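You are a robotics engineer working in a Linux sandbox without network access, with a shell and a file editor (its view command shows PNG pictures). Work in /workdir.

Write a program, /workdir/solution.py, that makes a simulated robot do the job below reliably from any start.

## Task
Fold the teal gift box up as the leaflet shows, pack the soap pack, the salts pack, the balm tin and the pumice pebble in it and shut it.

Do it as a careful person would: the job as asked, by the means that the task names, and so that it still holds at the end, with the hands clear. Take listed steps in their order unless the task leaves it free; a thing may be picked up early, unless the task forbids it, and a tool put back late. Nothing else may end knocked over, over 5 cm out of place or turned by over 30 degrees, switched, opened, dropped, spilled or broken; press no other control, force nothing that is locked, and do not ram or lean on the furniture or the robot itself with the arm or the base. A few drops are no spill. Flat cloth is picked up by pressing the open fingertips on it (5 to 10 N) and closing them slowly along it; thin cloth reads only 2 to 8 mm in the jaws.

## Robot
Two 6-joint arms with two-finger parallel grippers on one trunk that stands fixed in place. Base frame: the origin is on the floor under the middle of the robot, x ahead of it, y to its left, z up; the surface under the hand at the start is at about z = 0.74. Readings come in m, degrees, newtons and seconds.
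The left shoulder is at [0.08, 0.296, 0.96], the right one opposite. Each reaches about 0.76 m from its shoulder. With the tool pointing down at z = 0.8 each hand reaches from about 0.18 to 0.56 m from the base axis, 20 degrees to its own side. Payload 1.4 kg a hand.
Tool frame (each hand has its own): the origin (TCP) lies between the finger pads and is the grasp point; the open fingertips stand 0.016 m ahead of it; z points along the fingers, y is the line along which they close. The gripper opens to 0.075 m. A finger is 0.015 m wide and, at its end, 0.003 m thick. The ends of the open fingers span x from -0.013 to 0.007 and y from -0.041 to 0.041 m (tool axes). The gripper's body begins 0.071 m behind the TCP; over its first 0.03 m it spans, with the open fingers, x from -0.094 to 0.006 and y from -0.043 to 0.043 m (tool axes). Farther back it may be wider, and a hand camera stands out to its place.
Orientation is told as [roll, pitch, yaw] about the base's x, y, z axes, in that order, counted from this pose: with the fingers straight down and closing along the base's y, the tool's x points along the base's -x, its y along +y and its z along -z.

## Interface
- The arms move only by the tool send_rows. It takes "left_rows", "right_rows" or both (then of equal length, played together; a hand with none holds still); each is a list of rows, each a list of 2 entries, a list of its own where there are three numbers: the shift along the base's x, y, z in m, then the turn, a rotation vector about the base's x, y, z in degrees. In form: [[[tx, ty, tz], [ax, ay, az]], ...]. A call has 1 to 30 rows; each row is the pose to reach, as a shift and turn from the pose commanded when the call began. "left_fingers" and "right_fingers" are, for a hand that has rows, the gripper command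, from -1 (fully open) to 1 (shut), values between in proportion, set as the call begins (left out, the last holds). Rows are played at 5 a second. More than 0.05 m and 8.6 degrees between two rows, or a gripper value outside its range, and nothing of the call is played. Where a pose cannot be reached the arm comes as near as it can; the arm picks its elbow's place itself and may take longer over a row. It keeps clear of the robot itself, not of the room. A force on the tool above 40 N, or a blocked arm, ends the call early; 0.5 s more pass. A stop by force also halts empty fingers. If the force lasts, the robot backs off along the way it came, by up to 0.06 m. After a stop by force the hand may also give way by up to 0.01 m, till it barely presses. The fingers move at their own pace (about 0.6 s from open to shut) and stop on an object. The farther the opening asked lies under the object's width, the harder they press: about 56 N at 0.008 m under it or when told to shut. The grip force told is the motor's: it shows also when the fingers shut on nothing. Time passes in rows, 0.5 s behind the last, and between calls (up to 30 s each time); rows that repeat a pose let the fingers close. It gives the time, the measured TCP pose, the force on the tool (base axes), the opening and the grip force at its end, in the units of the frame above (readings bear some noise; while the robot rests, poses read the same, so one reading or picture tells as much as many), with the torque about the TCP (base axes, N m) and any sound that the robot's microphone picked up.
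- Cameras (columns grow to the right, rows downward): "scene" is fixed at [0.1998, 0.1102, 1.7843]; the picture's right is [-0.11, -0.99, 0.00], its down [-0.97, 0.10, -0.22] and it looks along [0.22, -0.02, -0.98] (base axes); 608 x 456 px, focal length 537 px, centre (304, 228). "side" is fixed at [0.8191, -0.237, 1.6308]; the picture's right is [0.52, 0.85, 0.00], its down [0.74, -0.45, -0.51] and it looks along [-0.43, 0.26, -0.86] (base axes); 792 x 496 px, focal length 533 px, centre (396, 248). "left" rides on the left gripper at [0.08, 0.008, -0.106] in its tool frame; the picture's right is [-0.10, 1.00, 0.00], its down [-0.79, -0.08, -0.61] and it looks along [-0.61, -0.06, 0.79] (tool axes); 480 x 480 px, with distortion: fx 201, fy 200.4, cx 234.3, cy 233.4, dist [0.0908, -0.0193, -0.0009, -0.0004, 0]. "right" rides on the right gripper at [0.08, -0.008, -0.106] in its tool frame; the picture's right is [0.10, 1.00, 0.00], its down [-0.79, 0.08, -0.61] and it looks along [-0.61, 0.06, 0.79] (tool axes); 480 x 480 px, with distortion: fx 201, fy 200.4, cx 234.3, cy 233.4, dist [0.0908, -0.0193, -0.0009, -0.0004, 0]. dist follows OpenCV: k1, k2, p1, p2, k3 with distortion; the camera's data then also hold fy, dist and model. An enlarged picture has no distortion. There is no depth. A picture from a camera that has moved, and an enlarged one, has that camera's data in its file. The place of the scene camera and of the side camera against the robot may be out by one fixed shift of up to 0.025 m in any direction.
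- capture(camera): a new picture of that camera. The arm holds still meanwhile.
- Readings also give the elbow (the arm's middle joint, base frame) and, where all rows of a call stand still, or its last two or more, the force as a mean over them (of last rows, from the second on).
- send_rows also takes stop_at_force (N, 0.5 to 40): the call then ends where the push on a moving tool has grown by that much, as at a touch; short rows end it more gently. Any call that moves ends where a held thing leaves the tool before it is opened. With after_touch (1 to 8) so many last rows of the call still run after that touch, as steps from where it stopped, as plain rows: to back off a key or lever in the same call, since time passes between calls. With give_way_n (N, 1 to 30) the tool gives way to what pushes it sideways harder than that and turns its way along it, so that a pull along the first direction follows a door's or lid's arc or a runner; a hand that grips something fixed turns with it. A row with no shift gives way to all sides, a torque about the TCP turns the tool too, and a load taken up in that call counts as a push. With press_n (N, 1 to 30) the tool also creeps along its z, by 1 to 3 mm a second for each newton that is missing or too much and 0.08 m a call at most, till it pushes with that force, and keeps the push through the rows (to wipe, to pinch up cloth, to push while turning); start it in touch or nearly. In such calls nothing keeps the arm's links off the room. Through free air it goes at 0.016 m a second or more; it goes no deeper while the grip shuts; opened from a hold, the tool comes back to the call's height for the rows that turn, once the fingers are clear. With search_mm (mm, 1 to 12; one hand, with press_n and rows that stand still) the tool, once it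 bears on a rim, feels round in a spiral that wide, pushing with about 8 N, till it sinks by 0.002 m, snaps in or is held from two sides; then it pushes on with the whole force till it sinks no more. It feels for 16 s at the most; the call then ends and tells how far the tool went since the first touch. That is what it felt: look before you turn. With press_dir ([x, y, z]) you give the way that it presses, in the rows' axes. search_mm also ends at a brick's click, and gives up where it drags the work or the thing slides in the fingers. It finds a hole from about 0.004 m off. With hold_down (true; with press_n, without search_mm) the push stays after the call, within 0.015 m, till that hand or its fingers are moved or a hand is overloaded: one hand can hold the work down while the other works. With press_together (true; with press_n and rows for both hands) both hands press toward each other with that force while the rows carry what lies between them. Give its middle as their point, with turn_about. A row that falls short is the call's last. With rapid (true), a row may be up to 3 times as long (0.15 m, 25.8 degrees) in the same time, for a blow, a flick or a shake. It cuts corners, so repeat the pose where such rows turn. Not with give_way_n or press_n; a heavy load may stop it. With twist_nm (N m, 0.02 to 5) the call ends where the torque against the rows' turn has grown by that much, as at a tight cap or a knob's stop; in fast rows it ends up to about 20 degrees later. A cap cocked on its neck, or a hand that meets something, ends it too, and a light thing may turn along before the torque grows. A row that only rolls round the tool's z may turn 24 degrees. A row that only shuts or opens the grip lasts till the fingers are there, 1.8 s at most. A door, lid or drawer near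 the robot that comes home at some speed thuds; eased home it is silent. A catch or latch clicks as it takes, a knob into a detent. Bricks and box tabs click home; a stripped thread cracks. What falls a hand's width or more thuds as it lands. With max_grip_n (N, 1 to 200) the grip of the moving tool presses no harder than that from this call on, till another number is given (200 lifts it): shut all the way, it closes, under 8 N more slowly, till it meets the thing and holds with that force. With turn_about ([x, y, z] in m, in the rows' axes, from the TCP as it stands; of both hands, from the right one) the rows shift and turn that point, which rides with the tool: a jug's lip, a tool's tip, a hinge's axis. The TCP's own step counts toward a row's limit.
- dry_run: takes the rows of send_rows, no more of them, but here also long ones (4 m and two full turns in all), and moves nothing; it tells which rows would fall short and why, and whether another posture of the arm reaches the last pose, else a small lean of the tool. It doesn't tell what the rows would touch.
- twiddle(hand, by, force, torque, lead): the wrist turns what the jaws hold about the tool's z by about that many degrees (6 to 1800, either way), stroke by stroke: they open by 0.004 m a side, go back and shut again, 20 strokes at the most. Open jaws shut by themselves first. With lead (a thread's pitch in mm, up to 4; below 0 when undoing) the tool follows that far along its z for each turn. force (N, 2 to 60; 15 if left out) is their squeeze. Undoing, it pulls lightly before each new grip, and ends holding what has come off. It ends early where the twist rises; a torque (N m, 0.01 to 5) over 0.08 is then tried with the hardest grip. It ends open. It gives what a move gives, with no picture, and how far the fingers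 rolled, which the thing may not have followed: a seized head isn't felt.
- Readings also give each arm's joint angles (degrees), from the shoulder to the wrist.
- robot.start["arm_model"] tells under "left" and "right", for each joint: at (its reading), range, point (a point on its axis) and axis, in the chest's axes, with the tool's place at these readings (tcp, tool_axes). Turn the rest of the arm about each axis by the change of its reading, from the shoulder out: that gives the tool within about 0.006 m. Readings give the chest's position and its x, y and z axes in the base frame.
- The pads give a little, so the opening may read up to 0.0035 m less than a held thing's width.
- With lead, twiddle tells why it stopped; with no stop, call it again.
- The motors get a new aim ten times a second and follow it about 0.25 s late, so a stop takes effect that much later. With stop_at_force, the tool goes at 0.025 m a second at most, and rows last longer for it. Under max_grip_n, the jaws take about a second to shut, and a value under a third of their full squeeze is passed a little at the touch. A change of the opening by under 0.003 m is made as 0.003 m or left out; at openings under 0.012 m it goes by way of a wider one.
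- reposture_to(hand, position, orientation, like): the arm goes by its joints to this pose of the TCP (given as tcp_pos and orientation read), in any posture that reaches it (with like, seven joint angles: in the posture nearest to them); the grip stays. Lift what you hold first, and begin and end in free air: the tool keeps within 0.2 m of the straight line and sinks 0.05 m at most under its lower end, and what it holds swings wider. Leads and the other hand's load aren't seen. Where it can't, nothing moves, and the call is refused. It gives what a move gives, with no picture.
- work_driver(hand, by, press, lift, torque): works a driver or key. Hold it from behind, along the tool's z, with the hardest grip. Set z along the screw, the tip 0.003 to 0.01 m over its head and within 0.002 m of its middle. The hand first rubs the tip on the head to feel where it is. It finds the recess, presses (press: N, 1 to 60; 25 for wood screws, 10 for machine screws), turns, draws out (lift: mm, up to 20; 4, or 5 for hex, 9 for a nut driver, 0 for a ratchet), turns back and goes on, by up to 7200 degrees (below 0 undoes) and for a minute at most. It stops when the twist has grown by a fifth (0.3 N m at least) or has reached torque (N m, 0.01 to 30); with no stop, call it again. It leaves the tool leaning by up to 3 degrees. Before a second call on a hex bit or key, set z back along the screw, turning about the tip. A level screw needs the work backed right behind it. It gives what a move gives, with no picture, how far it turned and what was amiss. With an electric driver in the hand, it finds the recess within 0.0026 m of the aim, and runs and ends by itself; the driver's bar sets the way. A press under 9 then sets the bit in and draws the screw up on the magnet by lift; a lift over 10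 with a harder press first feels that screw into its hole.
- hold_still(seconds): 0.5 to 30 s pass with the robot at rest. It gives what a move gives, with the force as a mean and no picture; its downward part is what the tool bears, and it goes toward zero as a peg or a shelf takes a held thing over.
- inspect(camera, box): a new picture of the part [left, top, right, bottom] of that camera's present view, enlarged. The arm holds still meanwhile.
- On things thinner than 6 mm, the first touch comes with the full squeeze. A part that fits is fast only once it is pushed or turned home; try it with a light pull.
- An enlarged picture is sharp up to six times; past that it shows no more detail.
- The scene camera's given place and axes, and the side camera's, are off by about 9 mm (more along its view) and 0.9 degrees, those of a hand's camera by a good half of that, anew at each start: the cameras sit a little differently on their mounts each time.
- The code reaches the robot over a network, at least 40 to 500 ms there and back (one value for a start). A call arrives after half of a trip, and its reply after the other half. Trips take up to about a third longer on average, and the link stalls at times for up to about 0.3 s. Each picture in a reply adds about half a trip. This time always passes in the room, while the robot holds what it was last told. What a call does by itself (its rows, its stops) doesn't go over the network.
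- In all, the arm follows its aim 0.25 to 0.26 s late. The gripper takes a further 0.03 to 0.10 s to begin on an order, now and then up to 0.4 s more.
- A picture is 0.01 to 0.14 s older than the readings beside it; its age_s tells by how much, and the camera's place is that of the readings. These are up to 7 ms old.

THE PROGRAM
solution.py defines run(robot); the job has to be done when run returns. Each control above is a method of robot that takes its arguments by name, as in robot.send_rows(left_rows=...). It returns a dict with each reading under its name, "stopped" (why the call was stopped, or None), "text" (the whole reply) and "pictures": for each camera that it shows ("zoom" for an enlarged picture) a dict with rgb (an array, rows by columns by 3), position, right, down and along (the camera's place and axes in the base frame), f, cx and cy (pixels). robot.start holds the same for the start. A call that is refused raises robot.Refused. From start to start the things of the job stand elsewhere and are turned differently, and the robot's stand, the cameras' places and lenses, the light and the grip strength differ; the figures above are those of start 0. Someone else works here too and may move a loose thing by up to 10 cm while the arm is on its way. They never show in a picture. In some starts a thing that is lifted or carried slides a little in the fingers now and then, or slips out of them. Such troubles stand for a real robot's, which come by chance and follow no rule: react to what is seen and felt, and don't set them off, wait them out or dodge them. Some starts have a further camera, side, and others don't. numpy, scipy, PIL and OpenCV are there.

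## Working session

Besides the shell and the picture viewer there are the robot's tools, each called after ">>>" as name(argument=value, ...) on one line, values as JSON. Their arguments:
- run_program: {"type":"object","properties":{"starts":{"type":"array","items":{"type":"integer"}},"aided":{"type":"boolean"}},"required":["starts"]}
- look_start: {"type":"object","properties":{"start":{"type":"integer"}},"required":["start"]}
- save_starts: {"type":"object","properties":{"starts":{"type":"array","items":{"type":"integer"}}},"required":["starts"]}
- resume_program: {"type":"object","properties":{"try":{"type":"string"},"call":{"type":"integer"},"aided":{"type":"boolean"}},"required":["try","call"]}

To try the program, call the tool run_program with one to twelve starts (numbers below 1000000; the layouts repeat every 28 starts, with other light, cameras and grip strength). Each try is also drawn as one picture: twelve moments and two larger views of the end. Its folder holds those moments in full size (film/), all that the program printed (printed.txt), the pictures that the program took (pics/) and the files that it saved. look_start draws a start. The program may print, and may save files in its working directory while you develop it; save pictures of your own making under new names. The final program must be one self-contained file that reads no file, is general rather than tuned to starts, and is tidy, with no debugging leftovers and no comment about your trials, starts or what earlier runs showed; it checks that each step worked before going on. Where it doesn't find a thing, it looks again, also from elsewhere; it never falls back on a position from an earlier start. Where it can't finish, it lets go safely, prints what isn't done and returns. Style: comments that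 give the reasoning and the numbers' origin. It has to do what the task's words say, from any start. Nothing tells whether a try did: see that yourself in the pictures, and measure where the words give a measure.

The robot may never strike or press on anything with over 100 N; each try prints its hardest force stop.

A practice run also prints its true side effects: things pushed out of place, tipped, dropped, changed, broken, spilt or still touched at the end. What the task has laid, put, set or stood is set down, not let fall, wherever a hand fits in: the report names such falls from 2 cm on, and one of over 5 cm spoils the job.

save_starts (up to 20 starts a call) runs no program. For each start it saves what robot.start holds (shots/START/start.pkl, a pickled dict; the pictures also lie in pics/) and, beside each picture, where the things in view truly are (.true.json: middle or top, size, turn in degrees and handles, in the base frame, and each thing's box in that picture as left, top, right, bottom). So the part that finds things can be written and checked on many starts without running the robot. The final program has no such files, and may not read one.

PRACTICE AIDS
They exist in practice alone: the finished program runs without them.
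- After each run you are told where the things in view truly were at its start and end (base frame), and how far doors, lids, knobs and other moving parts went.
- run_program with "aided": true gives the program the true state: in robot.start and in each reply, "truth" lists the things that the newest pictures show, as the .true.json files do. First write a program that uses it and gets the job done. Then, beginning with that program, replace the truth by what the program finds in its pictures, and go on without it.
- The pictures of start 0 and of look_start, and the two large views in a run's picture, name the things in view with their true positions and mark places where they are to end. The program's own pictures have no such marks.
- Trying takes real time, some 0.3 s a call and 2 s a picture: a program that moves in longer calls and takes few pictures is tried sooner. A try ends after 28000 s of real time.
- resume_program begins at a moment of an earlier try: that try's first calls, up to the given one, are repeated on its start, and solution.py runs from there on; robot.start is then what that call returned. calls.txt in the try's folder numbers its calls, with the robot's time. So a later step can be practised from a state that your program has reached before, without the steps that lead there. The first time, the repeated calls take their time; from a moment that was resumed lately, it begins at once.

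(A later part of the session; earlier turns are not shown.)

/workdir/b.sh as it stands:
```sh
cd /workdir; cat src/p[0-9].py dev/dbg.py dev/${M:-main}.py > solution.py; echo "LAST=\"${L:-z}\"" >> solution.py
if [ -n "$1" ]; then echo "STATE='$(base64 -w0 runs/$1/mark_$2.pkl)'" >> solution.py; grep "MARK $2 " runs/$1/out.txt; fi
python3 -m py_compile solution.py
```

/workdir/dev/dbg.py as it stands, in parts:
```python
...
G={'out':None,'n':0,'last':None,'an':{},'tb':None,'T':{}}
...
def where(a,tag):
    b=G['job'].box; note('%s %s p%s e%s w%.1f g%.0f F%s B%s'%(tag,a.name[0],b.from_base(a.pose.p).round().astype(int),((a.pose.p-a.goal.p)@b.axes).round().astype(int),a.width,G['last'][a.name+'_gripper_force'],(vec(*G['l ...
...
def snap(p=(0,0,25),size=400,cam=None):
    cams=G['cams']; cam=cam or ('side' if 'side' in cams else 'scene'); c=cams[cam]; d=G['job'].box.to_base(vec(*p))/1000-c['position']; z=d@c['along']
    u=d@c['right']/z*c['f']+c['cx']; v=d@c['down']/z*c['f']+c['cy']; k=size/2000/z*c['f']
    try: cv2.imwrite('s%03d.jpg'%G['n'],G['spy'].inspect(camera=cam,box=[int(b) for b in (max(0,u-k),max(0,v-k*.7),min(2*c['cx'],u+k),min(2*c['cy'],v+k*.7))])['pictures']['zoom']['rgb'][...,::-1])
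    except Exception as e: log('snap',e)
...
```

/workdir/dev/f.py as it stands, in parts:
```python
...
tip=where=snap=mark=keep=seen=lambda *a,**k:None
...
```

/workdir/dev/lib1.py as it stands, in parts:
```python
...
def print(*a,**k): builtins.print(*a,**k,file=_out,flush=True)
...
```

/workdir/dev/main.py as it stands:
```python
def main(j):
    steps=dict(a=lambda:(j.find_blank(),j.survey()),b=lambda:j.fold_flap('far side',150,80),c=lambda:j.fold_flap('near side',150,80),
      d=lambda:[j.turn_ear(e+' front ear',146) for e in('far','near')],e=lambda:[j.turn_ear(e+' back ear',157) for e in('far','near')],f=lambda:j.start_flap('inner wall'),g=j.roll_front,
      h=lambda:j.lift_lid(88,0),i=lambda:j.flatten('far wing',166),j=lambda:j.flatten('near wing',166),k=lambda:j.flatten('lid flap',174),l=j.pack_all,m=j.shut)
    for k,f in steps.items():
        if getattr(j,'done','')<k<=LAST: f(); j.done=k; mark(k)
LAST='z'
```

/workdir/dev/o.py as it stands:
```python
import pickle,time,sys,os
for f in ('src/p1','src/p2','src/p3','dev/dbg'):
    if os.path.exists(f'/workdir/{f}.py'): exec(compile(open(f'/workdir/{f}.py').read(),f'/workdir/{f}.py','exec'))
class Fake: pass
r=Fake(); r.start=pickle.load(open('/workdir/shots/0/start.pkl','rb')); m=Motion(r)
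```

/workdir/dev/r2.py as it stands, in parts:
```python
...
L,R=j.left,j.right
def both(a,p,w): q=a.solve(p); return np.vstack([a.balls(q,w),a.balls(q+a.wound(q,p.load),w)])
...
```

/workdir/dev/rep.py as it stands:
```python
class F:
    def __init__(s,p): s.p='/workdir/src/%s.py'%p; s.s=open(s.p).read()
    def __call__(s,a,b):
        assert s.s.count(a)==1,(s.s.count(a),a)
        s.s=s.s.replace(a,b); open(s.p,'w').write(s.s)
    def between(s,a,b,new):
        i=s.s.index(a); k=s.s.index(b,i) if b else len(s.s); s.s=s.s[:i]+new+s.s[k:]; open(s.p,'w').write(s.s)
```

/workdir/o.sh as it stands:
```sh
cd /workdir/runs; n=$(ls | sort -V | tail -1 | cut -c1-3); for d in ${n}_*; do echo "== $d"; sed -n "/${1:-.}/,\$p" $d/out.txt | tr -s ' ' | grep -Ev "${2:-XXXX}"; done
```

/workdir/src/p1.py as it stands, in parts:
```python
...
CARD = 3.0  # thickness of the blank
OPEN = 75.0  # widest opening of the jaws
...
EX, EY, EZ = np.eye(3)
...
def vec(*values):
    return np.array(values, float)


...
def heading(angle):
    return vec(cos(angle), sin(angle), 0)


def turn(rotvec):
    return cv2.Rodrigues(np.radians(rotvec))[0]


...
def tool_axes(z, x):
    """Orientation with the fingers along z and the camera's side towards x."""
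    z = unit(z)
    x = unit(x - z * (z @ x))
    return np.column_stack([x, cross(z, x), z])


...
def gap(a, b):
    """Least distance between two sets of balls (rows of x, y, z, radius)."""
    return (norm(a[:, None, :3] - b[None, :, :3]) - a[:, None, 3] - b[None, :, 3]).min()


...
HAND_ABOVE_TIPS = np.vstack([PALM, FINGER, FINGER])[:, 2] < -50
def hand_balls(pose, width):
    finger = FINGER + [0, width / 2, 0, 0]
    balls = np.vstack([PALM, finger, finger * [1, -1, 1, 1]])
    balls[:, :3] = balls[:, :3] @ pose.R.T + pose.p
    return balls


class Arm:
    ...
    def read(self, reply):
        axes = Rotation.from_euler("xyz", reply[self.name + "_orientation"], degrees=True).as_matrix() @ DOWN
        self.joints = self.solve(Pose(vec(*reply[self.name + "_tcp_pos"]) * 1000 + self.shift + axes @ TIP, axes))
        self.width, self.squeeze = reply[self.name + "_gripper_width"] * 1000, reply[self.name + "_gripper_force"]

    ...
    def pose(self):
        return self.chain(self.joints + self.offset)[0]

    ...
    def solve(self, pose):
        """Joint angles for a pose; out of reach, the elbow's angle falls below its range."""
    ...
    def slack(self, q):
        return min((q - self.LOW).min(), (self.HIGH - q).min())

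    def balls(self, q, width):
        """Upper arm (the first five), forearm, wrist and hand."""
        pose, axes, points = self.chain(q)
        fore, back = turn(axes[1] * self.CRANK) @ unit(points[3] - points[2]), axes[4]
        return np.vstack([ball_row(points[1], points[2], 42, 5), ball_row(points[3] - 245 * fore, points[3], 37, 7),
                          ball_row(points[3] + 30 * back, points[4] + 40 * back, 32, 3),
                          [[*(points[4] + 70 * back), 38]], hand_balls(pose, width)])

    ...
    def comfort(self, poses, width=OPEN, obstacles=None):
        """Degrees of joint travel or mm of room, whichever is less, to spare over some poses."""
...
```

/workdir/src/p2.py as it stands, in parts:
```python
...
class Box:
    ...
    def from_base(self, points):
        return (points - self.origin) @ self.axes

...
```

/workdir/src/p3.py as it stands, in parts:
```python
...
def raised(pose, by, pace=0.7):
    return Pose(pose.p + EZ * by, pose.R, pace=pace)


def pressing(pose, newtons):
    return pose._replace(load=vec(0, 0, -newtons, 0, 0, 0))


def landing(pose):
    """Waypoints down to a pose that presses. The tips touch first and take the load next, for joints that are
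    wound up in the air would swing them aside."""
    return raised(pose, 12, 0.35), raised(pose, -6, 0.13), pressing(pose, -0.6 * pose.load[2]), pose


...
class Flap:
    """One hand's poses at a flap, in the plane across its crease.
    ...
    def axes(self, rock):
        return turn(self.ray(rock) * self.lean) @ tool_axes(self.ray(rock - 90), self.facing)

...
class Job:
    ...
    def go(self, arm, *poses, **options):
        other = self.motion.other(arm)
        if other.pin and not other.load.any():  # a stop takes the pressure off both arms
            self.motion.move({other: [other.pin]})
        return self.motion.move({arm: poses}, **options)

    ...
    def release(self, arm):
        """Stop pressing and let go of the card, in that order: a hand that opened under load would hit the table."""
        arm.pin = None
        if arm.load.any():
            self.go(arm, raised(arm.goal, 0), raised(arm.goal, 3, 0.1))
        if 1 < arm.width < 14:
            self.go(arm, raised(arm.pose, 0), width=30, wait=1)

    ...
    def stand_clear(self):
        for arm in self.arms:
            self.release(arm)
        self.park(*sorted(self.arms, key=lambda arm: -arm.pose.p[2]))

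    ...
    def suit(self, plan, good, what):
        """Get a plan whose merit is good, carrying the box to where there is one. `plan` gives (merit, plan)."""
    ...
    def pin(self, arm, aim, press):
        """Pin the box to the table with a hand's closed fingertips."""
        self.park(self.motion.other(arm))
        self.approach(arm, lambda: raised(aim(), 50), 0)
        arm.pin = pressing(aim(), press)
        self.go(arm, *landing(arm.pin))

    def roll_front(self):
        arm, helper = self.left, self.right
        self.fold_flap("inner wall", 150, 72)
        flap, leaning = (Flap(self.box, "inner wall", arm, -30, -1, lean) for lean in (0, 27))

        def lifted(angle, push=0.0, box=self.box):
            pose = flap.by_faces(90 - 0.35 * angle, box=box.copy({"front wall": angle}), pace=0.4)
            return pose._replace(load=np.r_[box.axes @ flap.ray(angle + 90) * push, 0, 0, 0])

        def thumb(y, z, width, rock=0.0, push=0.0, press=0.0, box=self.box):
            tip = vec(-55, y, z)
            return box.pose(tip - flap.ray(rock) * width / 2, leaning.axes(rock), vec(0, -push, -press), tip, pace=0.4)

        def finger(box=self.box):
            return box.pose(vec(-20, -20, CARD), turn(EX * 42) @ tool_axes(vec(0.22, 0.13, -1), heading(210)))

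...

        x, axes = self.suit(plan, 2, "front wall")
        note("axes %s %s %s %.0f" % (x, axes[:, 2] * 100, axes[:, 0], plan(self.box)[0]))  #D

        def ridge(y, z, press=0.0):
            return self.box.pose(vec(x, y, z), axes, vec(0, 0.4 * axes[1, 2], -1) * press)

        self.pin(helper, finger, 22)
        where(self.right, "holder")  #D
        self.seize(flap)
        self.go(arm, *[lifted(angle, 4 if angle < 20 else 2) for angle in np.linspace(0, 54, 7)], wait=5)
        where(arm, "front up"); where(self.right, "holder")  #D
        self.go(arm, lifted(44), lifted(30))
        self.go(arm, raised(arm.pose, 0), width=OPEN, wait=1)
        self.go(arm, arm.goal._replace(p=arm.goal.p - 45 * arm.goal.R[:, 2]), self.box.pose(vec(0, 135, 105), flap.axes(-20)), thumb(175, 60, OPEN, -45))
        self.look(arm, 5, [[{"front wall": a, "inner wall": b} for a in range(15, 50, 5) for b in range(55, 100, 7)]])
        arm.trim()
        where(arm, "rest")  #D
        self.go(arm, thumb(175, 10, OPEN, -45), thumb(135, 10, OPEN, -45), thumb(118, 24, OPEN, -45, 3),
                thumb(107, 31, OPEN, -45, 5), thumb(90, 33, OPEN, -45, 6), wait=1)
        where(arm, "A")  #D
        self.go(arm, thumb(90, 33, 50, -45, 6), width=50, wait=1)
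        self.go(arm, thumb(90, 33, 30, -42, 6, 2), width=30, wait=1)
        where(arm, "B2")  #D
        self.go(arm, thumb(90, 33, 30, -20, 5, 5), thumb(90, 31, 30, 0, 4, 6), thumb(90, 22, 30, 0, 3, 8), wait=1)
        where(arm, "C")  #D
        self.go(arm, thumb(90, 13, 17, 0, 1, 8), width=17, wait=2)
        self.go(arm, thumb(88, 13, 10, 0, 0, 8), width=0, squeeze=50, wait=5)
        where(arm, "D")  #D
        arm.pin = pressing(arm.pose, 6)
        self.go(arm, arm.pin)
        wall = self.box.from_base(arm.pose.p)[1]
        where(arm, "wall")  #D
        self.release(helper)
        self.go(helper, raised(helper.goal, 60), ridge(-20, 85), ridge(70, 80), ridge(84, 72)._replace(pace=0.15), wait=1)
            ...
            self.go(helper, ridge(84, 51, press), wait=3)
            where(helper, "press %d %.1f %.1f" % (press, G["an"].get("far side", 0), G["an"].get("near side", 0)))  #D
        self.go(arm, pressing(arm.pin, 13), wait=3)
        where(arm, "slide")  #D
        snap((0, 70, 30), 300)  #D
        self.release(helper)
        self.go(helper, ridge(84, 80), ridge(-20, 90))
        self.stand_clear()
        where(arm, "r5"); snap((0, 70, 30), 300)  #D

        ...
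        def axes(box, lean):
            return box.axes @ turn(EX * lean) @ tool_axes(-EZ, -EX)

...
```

View /workdir/pics/m.png

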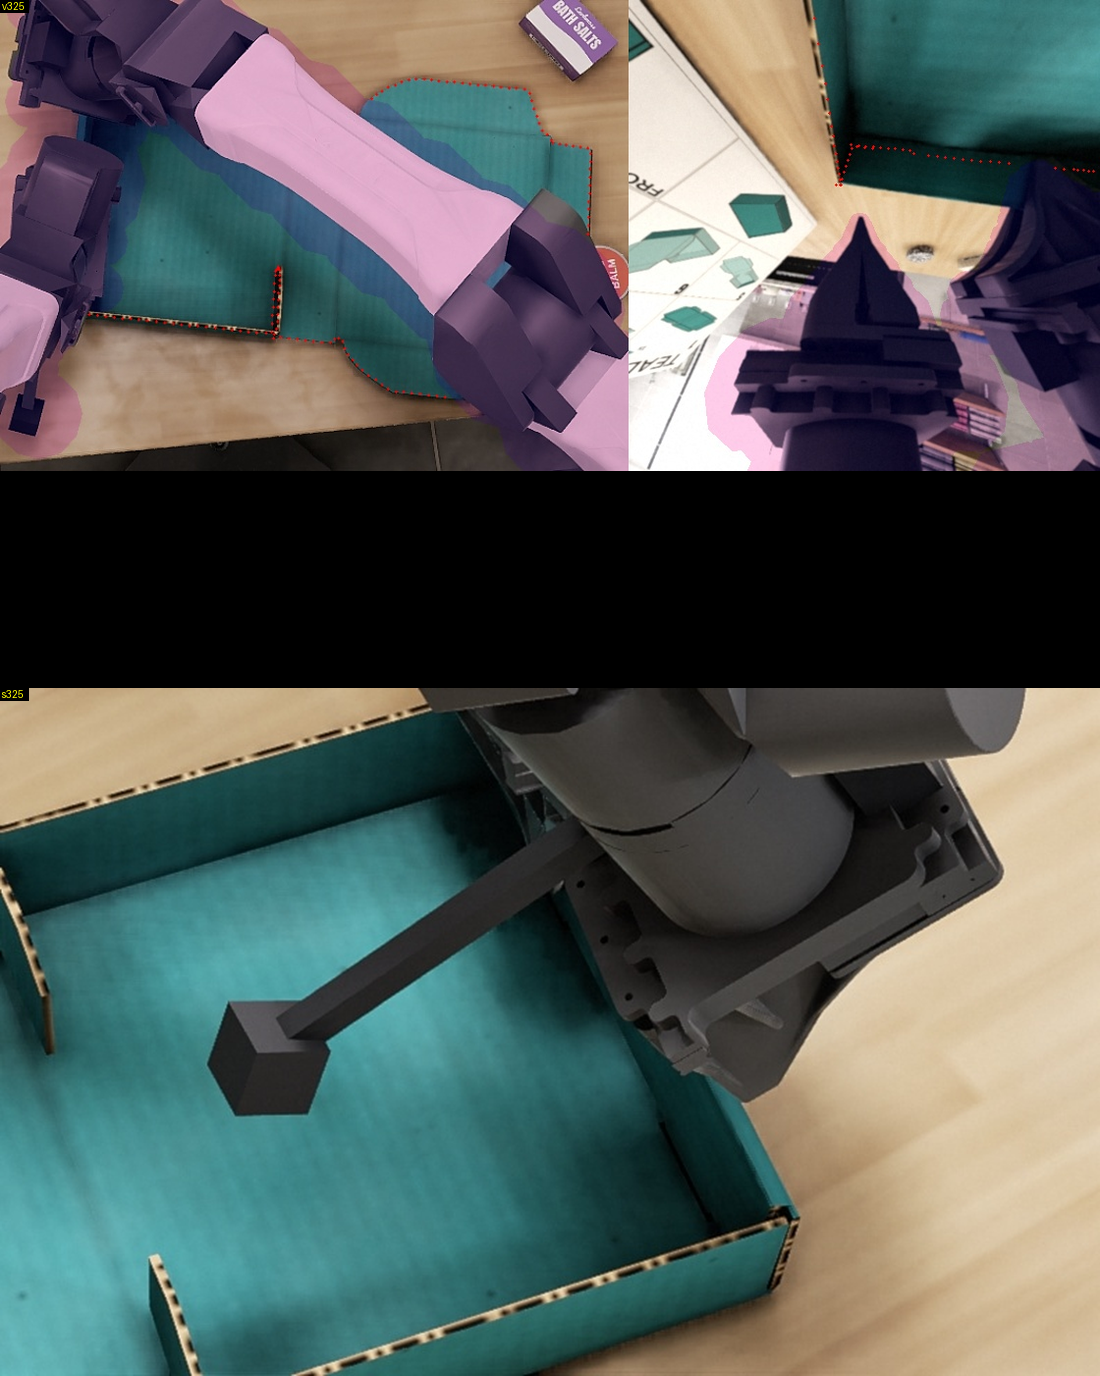

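```bash
cd /workdir; cat > dev/r3.py <<'E'
exec(open('/workdir/dev/r2.py').read().split('for rock,ll')[0])
for rock in map(int,sys.argv[1:]):
 for ll in(22,30):
  flap=Flap(box,'inner wall',j.left,0,-1,ll)
  os_=[both(L,p,w) for p,w in((box.pose(vec(-55,86,14),flap.axes(0),vec(0,0,-6)),40),(box.pose(vec(-55,86,70),flap.axes(0)),40),(box.pose(vec(-55,84,53),tool_axes(-EZ,-EY),vec(0,0,-30)),0))]
  def ev(x,show=0):
    xr,yaw,lean=x; ax=turn(EX*rock)@turn(-EY*lean)@tool_axes(-EZ,heading(yaw)); y=ax[:,1]*np.sign(ax[2,1]); w=17/y[2]
    p=pressing(box.pose(vec(xr,78,21)-y*w/2,ax),14)
    b=np.vstack([R.balls(R.solve(p),w),both(R,raised(p,10)._replace(load=vec(0,2,0,0,0,0)),w)]); g=[gap(b,o) for o in os_]
    h=hand_balls(p,w); rm=min(R.slack(R.solve(p))-5,(h[:,2]-h[:,3])[HAND_ABOVE_TIPS].min()-743,gap(h,obst))
    if show: print(rock,ll,x.round(),np.round(g),round(rm),'w%.0f'%w,y.round(2).tolist())
    return -min(*g,2*rm+12)+max(w-36,0)
  ev(de(ev,[(-10,70),(150,250),(-20,25)],maxiter=25,popsize=12,seed=1,polish=False).x,1)
E
(python3 dev/r3.py 36 48 &  python3 dev/r3.py 42 54; wait)
```

```text
36 22 [ 21. 199.  -7.] [18. 39. 19.] 3 w29 [-0.32, 0.74, 0.59]
36 30 [ 15. 206.  -8.] [25. 47. 25.] 6 w30 [-0.44, 0.69, 0.57]
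48 22 [ 35. 198.   3.] [19. 45. 19.] 4 w24 [-0.31, 0.65, 0.7]
48 30 [  2. 232. -19.] [25. 52. 36.] 6 w27 [-0.74, 0.22, 0.63]
42 22 [ 26. 198.  -3.] [18. 41. 18.] 3 w26 [-0.31, 0.7, 0.65]
42 30 [ 20. 206.  -4.] [25. 49. 27.] 6 w27 [-0.44, 0.65, 0.62]
54 22 [ 35. 203.   5.] [19. 50. 34.] 4 w24 [-0.4, 0.57, 0.72]
54 30 [  1. 238. -19.] [27. 51. 33.] 7 w29 [-0.8, 0.08, 0.59]
```

```bash
cd /workdir && ./o.sh . holder | head -14; python3 - <<'E'
exec(open('/workdir/dev/rep.py').read())
rep=F('p3')
rep("for lean in (0, 27))","for lean in (0, 29))")
rep.between('''        def finger(box=self.box):''','''        where(self.right, "holder")  #D
        self.seize''','''        def brace(x, y, z, width, push=0.0, press=0.0, box=self.box):
            """The other hand, leaning away; the place is that of its lower tip."""
            axes = turn(EX * 42) @ tool_axes(vec(-0.07 if width else 0.15, 0, -1), heading(205))
            return box.pose(vec(x, y, z) + axes[:, 1] * width / 2, axes, vec(0, push, -press), vec(x, y, z), pace=0.3)

        def ridge(y, z, press=0.0, box=self.box):
            return box.pose(vec(-55, y, z), tool_axes(-EZ, -EY), -EZ * press)

        def plan(box):
            work = [lifted(0, 0, box), lifted(60, 3, box), thumb(175, 60, OPEN, -45, box=box), thumb(93, 15, 10, box=box), ridge(84, 50, 30, box)]
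            return min(arm.comfort(work), helper.comfort([brace(-20, -20, CARD, 0, box=box), brace(32, 62, CARD, 27, box=box)])), None

        self.suit(plan, 5, "front wall")
        self.pin(helper, lambda: brace(-20, -20, CARD, 0), 22)
''')
rep.between('''        self.go(arm, thumb(90, 13, 17, 0, 1, 8)''','''        where(arm, "r5")''','''        self.go(arm, thumb(90, 15, 17, 0, 1, 7), width=17, wait=2)
        self.go(arm, thumb(88, 15, 10, 0, 0, 6), width=0, squeeze=50, wait=5)
        where(arm, "D")  #D
        arm.pin = pressing(arm.pose, 8)
        self.go(arm, arm.pin)
        wall = self.box.from_base(arm.pose.p)[1]
        self.release(helper)
        self.go(helper, raised(helper.goal, 20))
        self.go(helper, brace(32, wall - 50, 14, 27), brace(32, wall - 22, 10, 27, 2), width=27, wait=2)
        where(helper, "touch")  #D
        foot = self.box.from_base(helper.pose.p - helper.pose.R[:, 1] * 13.5)[1]
        helper.pin = brace(32, foot, CARD, 27, 3, 14)
        self.go(helper, brace(32, foot, -3, 27, 2.5), brace(32, foot, CARD, 27, 3, 7), helper.pin, wait=1)
        where(helper, "stop"); snap((0, 70, 30), 300)  #D
        wall = self.box.from_base(arm.pose.p)[1]
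        where(arm, "wall")  #D
        arm.pin = None
        self.go(arm, raised(arm.pose, 0))
        self.go(arm, arm.goal, width=40, wait=2)
        where(arm, "open")  #D
        self.go(arm, raised(arm.goal, 60, 0.4), ridge(wall, 78))
        self.go(arm, ridge(wall - 2, 72), width=0, wait=3)
        where(arm, "over")  #D
        self.go(arm, *landing(ridge(wall - 2, 54, 8)))
        for press in (15, 22, 27, 32, 37):
            self.go(arm, ridge(wall - 3, 51, press), wait=2)
            where(arm, "press %d %.1f %.1f" % (press, G["an"].get("far side", 0), G["an"].get("near side", 0)))  #D
        snap((0, 70, 30), 300)  #D
        self.go(arm, ridge(wall - 3, 53, 8))
        self.go(helper, helper.pin, width=33, wait=2)
        for press in (8, 22, 37):
            self.go(arm, ridge(wall - 3, 51, press), wait=2)
            where(arm, "press %d %.1f %.1f" % (press, G["an"].get("far side", 0), G["an"].get("near side", 0)))  #D
        self.release(helper)
        self.go(helper, brace(32, foot - 50, 25, 27))
        self.release(arm)
        self.go(arm, raised(arm.goal, 30))
        self.stand_clear()
''')
E
python3 dev/f.py 0 5;  L=g ./b.sh 054_start0 f
```

```text
== 067_start0
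250 flap inner wall left c[ 0. 146.5] f[-1. -0.] lean 0 0..60 iw?/27 lf?/51 fs?/88 ffe?/87 fbe?/93 ns?/86 nfe?/92 nbe?/91
255 up w14 g0 t0 I(-2 15) wt2/0 iw20/27 fs87/88 ffe86/87 fbe94/93 ns84/86 nfe86/91 nbe92/91
256 weak 50 l p[ 7 146 37] e[ 7 -1 13] w0.0 g17 F[10 4 -1] B[-11 -29 -1] iw21/27
257 weak 200 l p[ 7 145 37] e[ 7 -1 13] w0.0 g18 F[11 4 -3] B[-11 -29 -1] 
258 weak 45 l p[ 7 145 38] e[ 7 -1 14] w0.0 g17 F[10 4 -2] B[-11 -29 -1] 
259 weak 200 l p[ 6 145 38] e[ 6 -1 14] w0.0 g17 F[10 3 -2] B[-11 -29 -1] 
259 NO grasp w0 g17 t0 I(-1 35) 
263 free B[ 5 -2 0] iw21/23
263 flap inner wall left c[ 0. 146.5] f[-1. -0.] lean 0 0..60 
267 down w71 g0 t-1 I(-17 1) 
268 pinch -1.5 slid 3 w57 g4 t-1 I(-14 -0) wt3/0
 >> 269 row 15 (left): lost
269 rock w28 g2 t51 I(-4 17) wt15/0 iw72/23 ffe116/87
0 ok 202 [406.  50.  -6.] T633  inner wall(406, 85, -6) lid(406, 50, -6)
5 ok 257 [406.  50.  -6.] T680  far side(406, 50, 0) near side(392, 50, -13) lid(406, 50, -6)
MARK f 250 T622
```

```bash
cd /workdir && for r in 062 066 067; do head -5 runs/${r}_start0/track.txt | awk '{printf "%s %s %s L%.0f | aim %s %s %s %s | cmd %s %s %s | err %s %s %s %s %s\n",$1,$2,$3,$4,$5,$6,$7,$8,$12,$13,$14,$17,$18,$19,$20,$21}'; done; awk '$2>=245 && $2<=262' runs/054_start0/track.txt | awk '{printf "%s %s %s L%.0f | aim %s %s %s %s | cmd %s %s %s | err %s %s %s %s %s\n",$1,$2,$3,$4,$5,$6,$7,$8,$12,$13,$14,$17,$18,$19,$20,$21}'; sed -n '247,256p' runs/067_start0/calls.txt | cut -c1-200
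```

```text
travel 251 1 L0 | aim -5.29 65.73 45.43 66.64 | cmd 1.3 0.7 -1.0 | err -0.1 2.03 -1.73 0.78 -0.01
seize 254 1 L0 | aim -5.52 68.16 48.59 61.06 | cmd 1.3 0.7 -1.0 | err 0.05 -1.69 0.88 -0.41 -0.04
seize 255 1 L0 | aim -7.11 66.24 51.71 59.86 | cmd -1.7 0.7 -1.0 | err 0.17 -1.76 -0.18 -0.1 -0.1
clamp 256 1 L0 | aim -7.69 64.38 51.63 61.77 | cmd -1.7 0.35 1.0 | err -0.58 -2.38 -0.24 1.65 -1.99
fold_flap 257 1 L8 | aim -28.26 71.9 61.49 50.14 | cmd 3.65 0.01 -1.72 | err -1.32 -1.44 0.97 -0.94 0.06
travel 251 1 L0 | aim -5.29 65.73 45.43 66.64 | cmd 1.3 0.7 -1.0 | err -0.15 1.99 -0.78 0.16 0.08
seize 254 1 L0 | aim -5.54 68.14 48.58 61.07 | cmd 1.3 0.7 -1.0 | err 0.06 -1.45 -0.77 0.63 -0.13
seize 255 1 L0 | aim -7.13 66.22 51.7 59.87 | cmd -1.7 0.7 -1.0 | err -0.17 -1.89 -0.28 -0.01 -0.2
clamp 256 1 L0 | aim -7.71 64.36 51.62 61.78 | cmd -1.7 0.34 1.0 | err -0.66 -2.31 -0.31 1.59 -2.4
fold_flap 257 1 L8 | aim -28.28 71.87 61.48 50.17 | cmd 3.65 0.01 -1.72 | err -0.82 -1.68 1.13 -1.42 -0.19
travel 251 1 L0 | aim -5.29 65.73 45.43 66.64 | cmd 1.3 0.7 -1.0 | err -0.09 2.03 -0.42 0.07 0.08
seize 254 1 L0 | aim -5.54 68.13 48.57 61.09 | cmd 1.3 0.7 -1.0 | err -0.07 -1.54 -0.88 0.61 -0.09
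seize 255 1 L0 | aim -7.13 66.21 51.69 59.89 | cmd -1.7 0.7 -1.0 | err -0.25 -0.86 -0.79 0.17 -0.1
clamp 256 1 L0 | aim -7.7 64.35 51.61 61.8 | cmd -1.7 0.35 1.0 | err -0.3 -1.23 -0.93 0.67 -0.06
clamp 257 1 L0 | aim -7.7 64.35 51.61 61.8 | cmd -1.7 0.35 1.0 | err -0.32 -1.27 -0.87 0.65 -0.06
stroke 245 1 L20 | aim -23.96 54.01 93.42 8.87 | cmd 7.3 3.65 1.84 | err -0.68 1.02 -0.9 1.84 -0.11
stroke 246 1 L3 | aim -23.96 54.01 93.42 8.87 | cmd 2.2 1.14 -0.57 | err -0.74 0.75 -0.94 1.41 1.85
stroke 247 1 L0 | aim -23.96 54.01 93.42 8.87 | cmd 1.3 0.7 -1.0 | err -0.67 0.54 -1.08 0.77 4.74
stroke 248 1 L0 | aim -23.96 51.03 93.57 11.7 | cmd -1.7 0.7 1.0 | err -0.65 1.26 -1.2 0.76 2.77
travel 251 1 L0 | aim 41.01 10.37 98.11 69.33 | cmd -0.61 0.7 -1.0 | err -0.27 -0.54 0.11 -0.19 -0.12
travel 252 -1 L0 | aim 43.39 46.56 86.38 9.52 | cmd 1.3 0.7 -1.0 | err 0.11 0.03 -0.98 1.09 0.75
hold 255 -1 L12 | aim 43.84 52.58 88.03 1.39 | cmd 2.9 3.37 9.53 | err -0.16 -0.46 0.45 0.48 -0.1
travel 256 1 L0 | aim -4.7 60.83 54.99 61.97 | cmd 1.3 0.7 -1.0 | err -0.98 0.25 -0.45 0.03 -0.56
seize 259 1 L0 | aim -4.88 63.75 57.59 56.48 | cmd 1.3 0.7 -1.0 | err 0.84 0.25 -0.81 0.44 1.19
seize 260 1 L0 | aim -6.71 61.05 60.04 56.73 | cmd -1.7 0.7 0.24 | err 1.08 -0.76 -1.44 1.38 0.92
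seize 261 1 L0 | aim -7.08 60.13 60.16 57.5 | cmd -1.7 0.7 1.0 | err 1.11 -0.35 -0.7 0.28 1.49
seize 262 1 L0 | aim -7.08 60.13 60.16 57.5 | cmd -1.7 0.7 1.0 | err 0.24 -1.38 -0.59 1.82 -0.18
247 620.6 s send_rows
248 621.7 s send_rows
249 622.1 s inspect
250 622.5 s capture
251 628.3 s send_rows
252 628.6 s inspect
253 629.1 s capture
254 631.8 s send_rows
255 633.8 s send_rows
256 635.6 s send_rows
```

```bash
cd /workdir && wc -l src/*.py dev/*.py && ls runs | tail -8
```

```text
   306 src/p1.py
   505 src/p2.py
   860 src/p3.py
    11 dev/a1.py
     7 dev/a2.py
    16 dev/a3.py
    32 dev/a4.py
    19 dev/a5.py
    11 dev/a6.py
    11 dev/a7.py
    20 dev/a8.py
    23 dev/a9.py
    22 dev/body.py
    24 dev/c1.py
    24 dev/c2.py
    25 dev/c3.py
    17 dev/c4.py
    15 dev/c5.py
    69 dev/dbg.py
    23 dev/e1.py
    16 dev/e2.py
    20 dev/e3.py
    33 dev/e4.py
    27 dev/e5.py
    22 dev/e6.py
    17 dev/e7.py
    11 dev/e8.py
     5 dev/e9.py
    43 dev/f.py
    35 dev/flat.py
    10 dev/g1.py
    16 dev/g2.py
    10 dev/g3.py
    11 dev/i1.py
    18 dev/i2.py
    22 dev/i3.py
     9 dev/i4.py
    35 dev/kin.py
    60 dev/lib0.py
   101 dev/lib1.py
    31 dev/lib2.py
    23 dev/m1.py
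    10 dev/m2.py
    16 dev/m3.py
    15 dev/m4.py
    16 dev/m5.py
    21 dev/m6.py
     7 dev/main.py
     5 dev/o.py
    11 dev/off.py
    20 dev/r1.py
    18 dev/r2.py
    13 dev/r3.py
     9 dev/r4.py
     7 dev/rep.py
    12 dev/st.py
    10 dev/t1.py
    20 dev/t2.py
    40 dev/things.py
     5 dev/tr.py
    27 dev/v1.py
    18 dev/v2.py
    12 dev/w1.py
  2927 total
060_start0
061_start0
062_start0
063_start0
064_start0
065_start0
066_start0
067_start0
```

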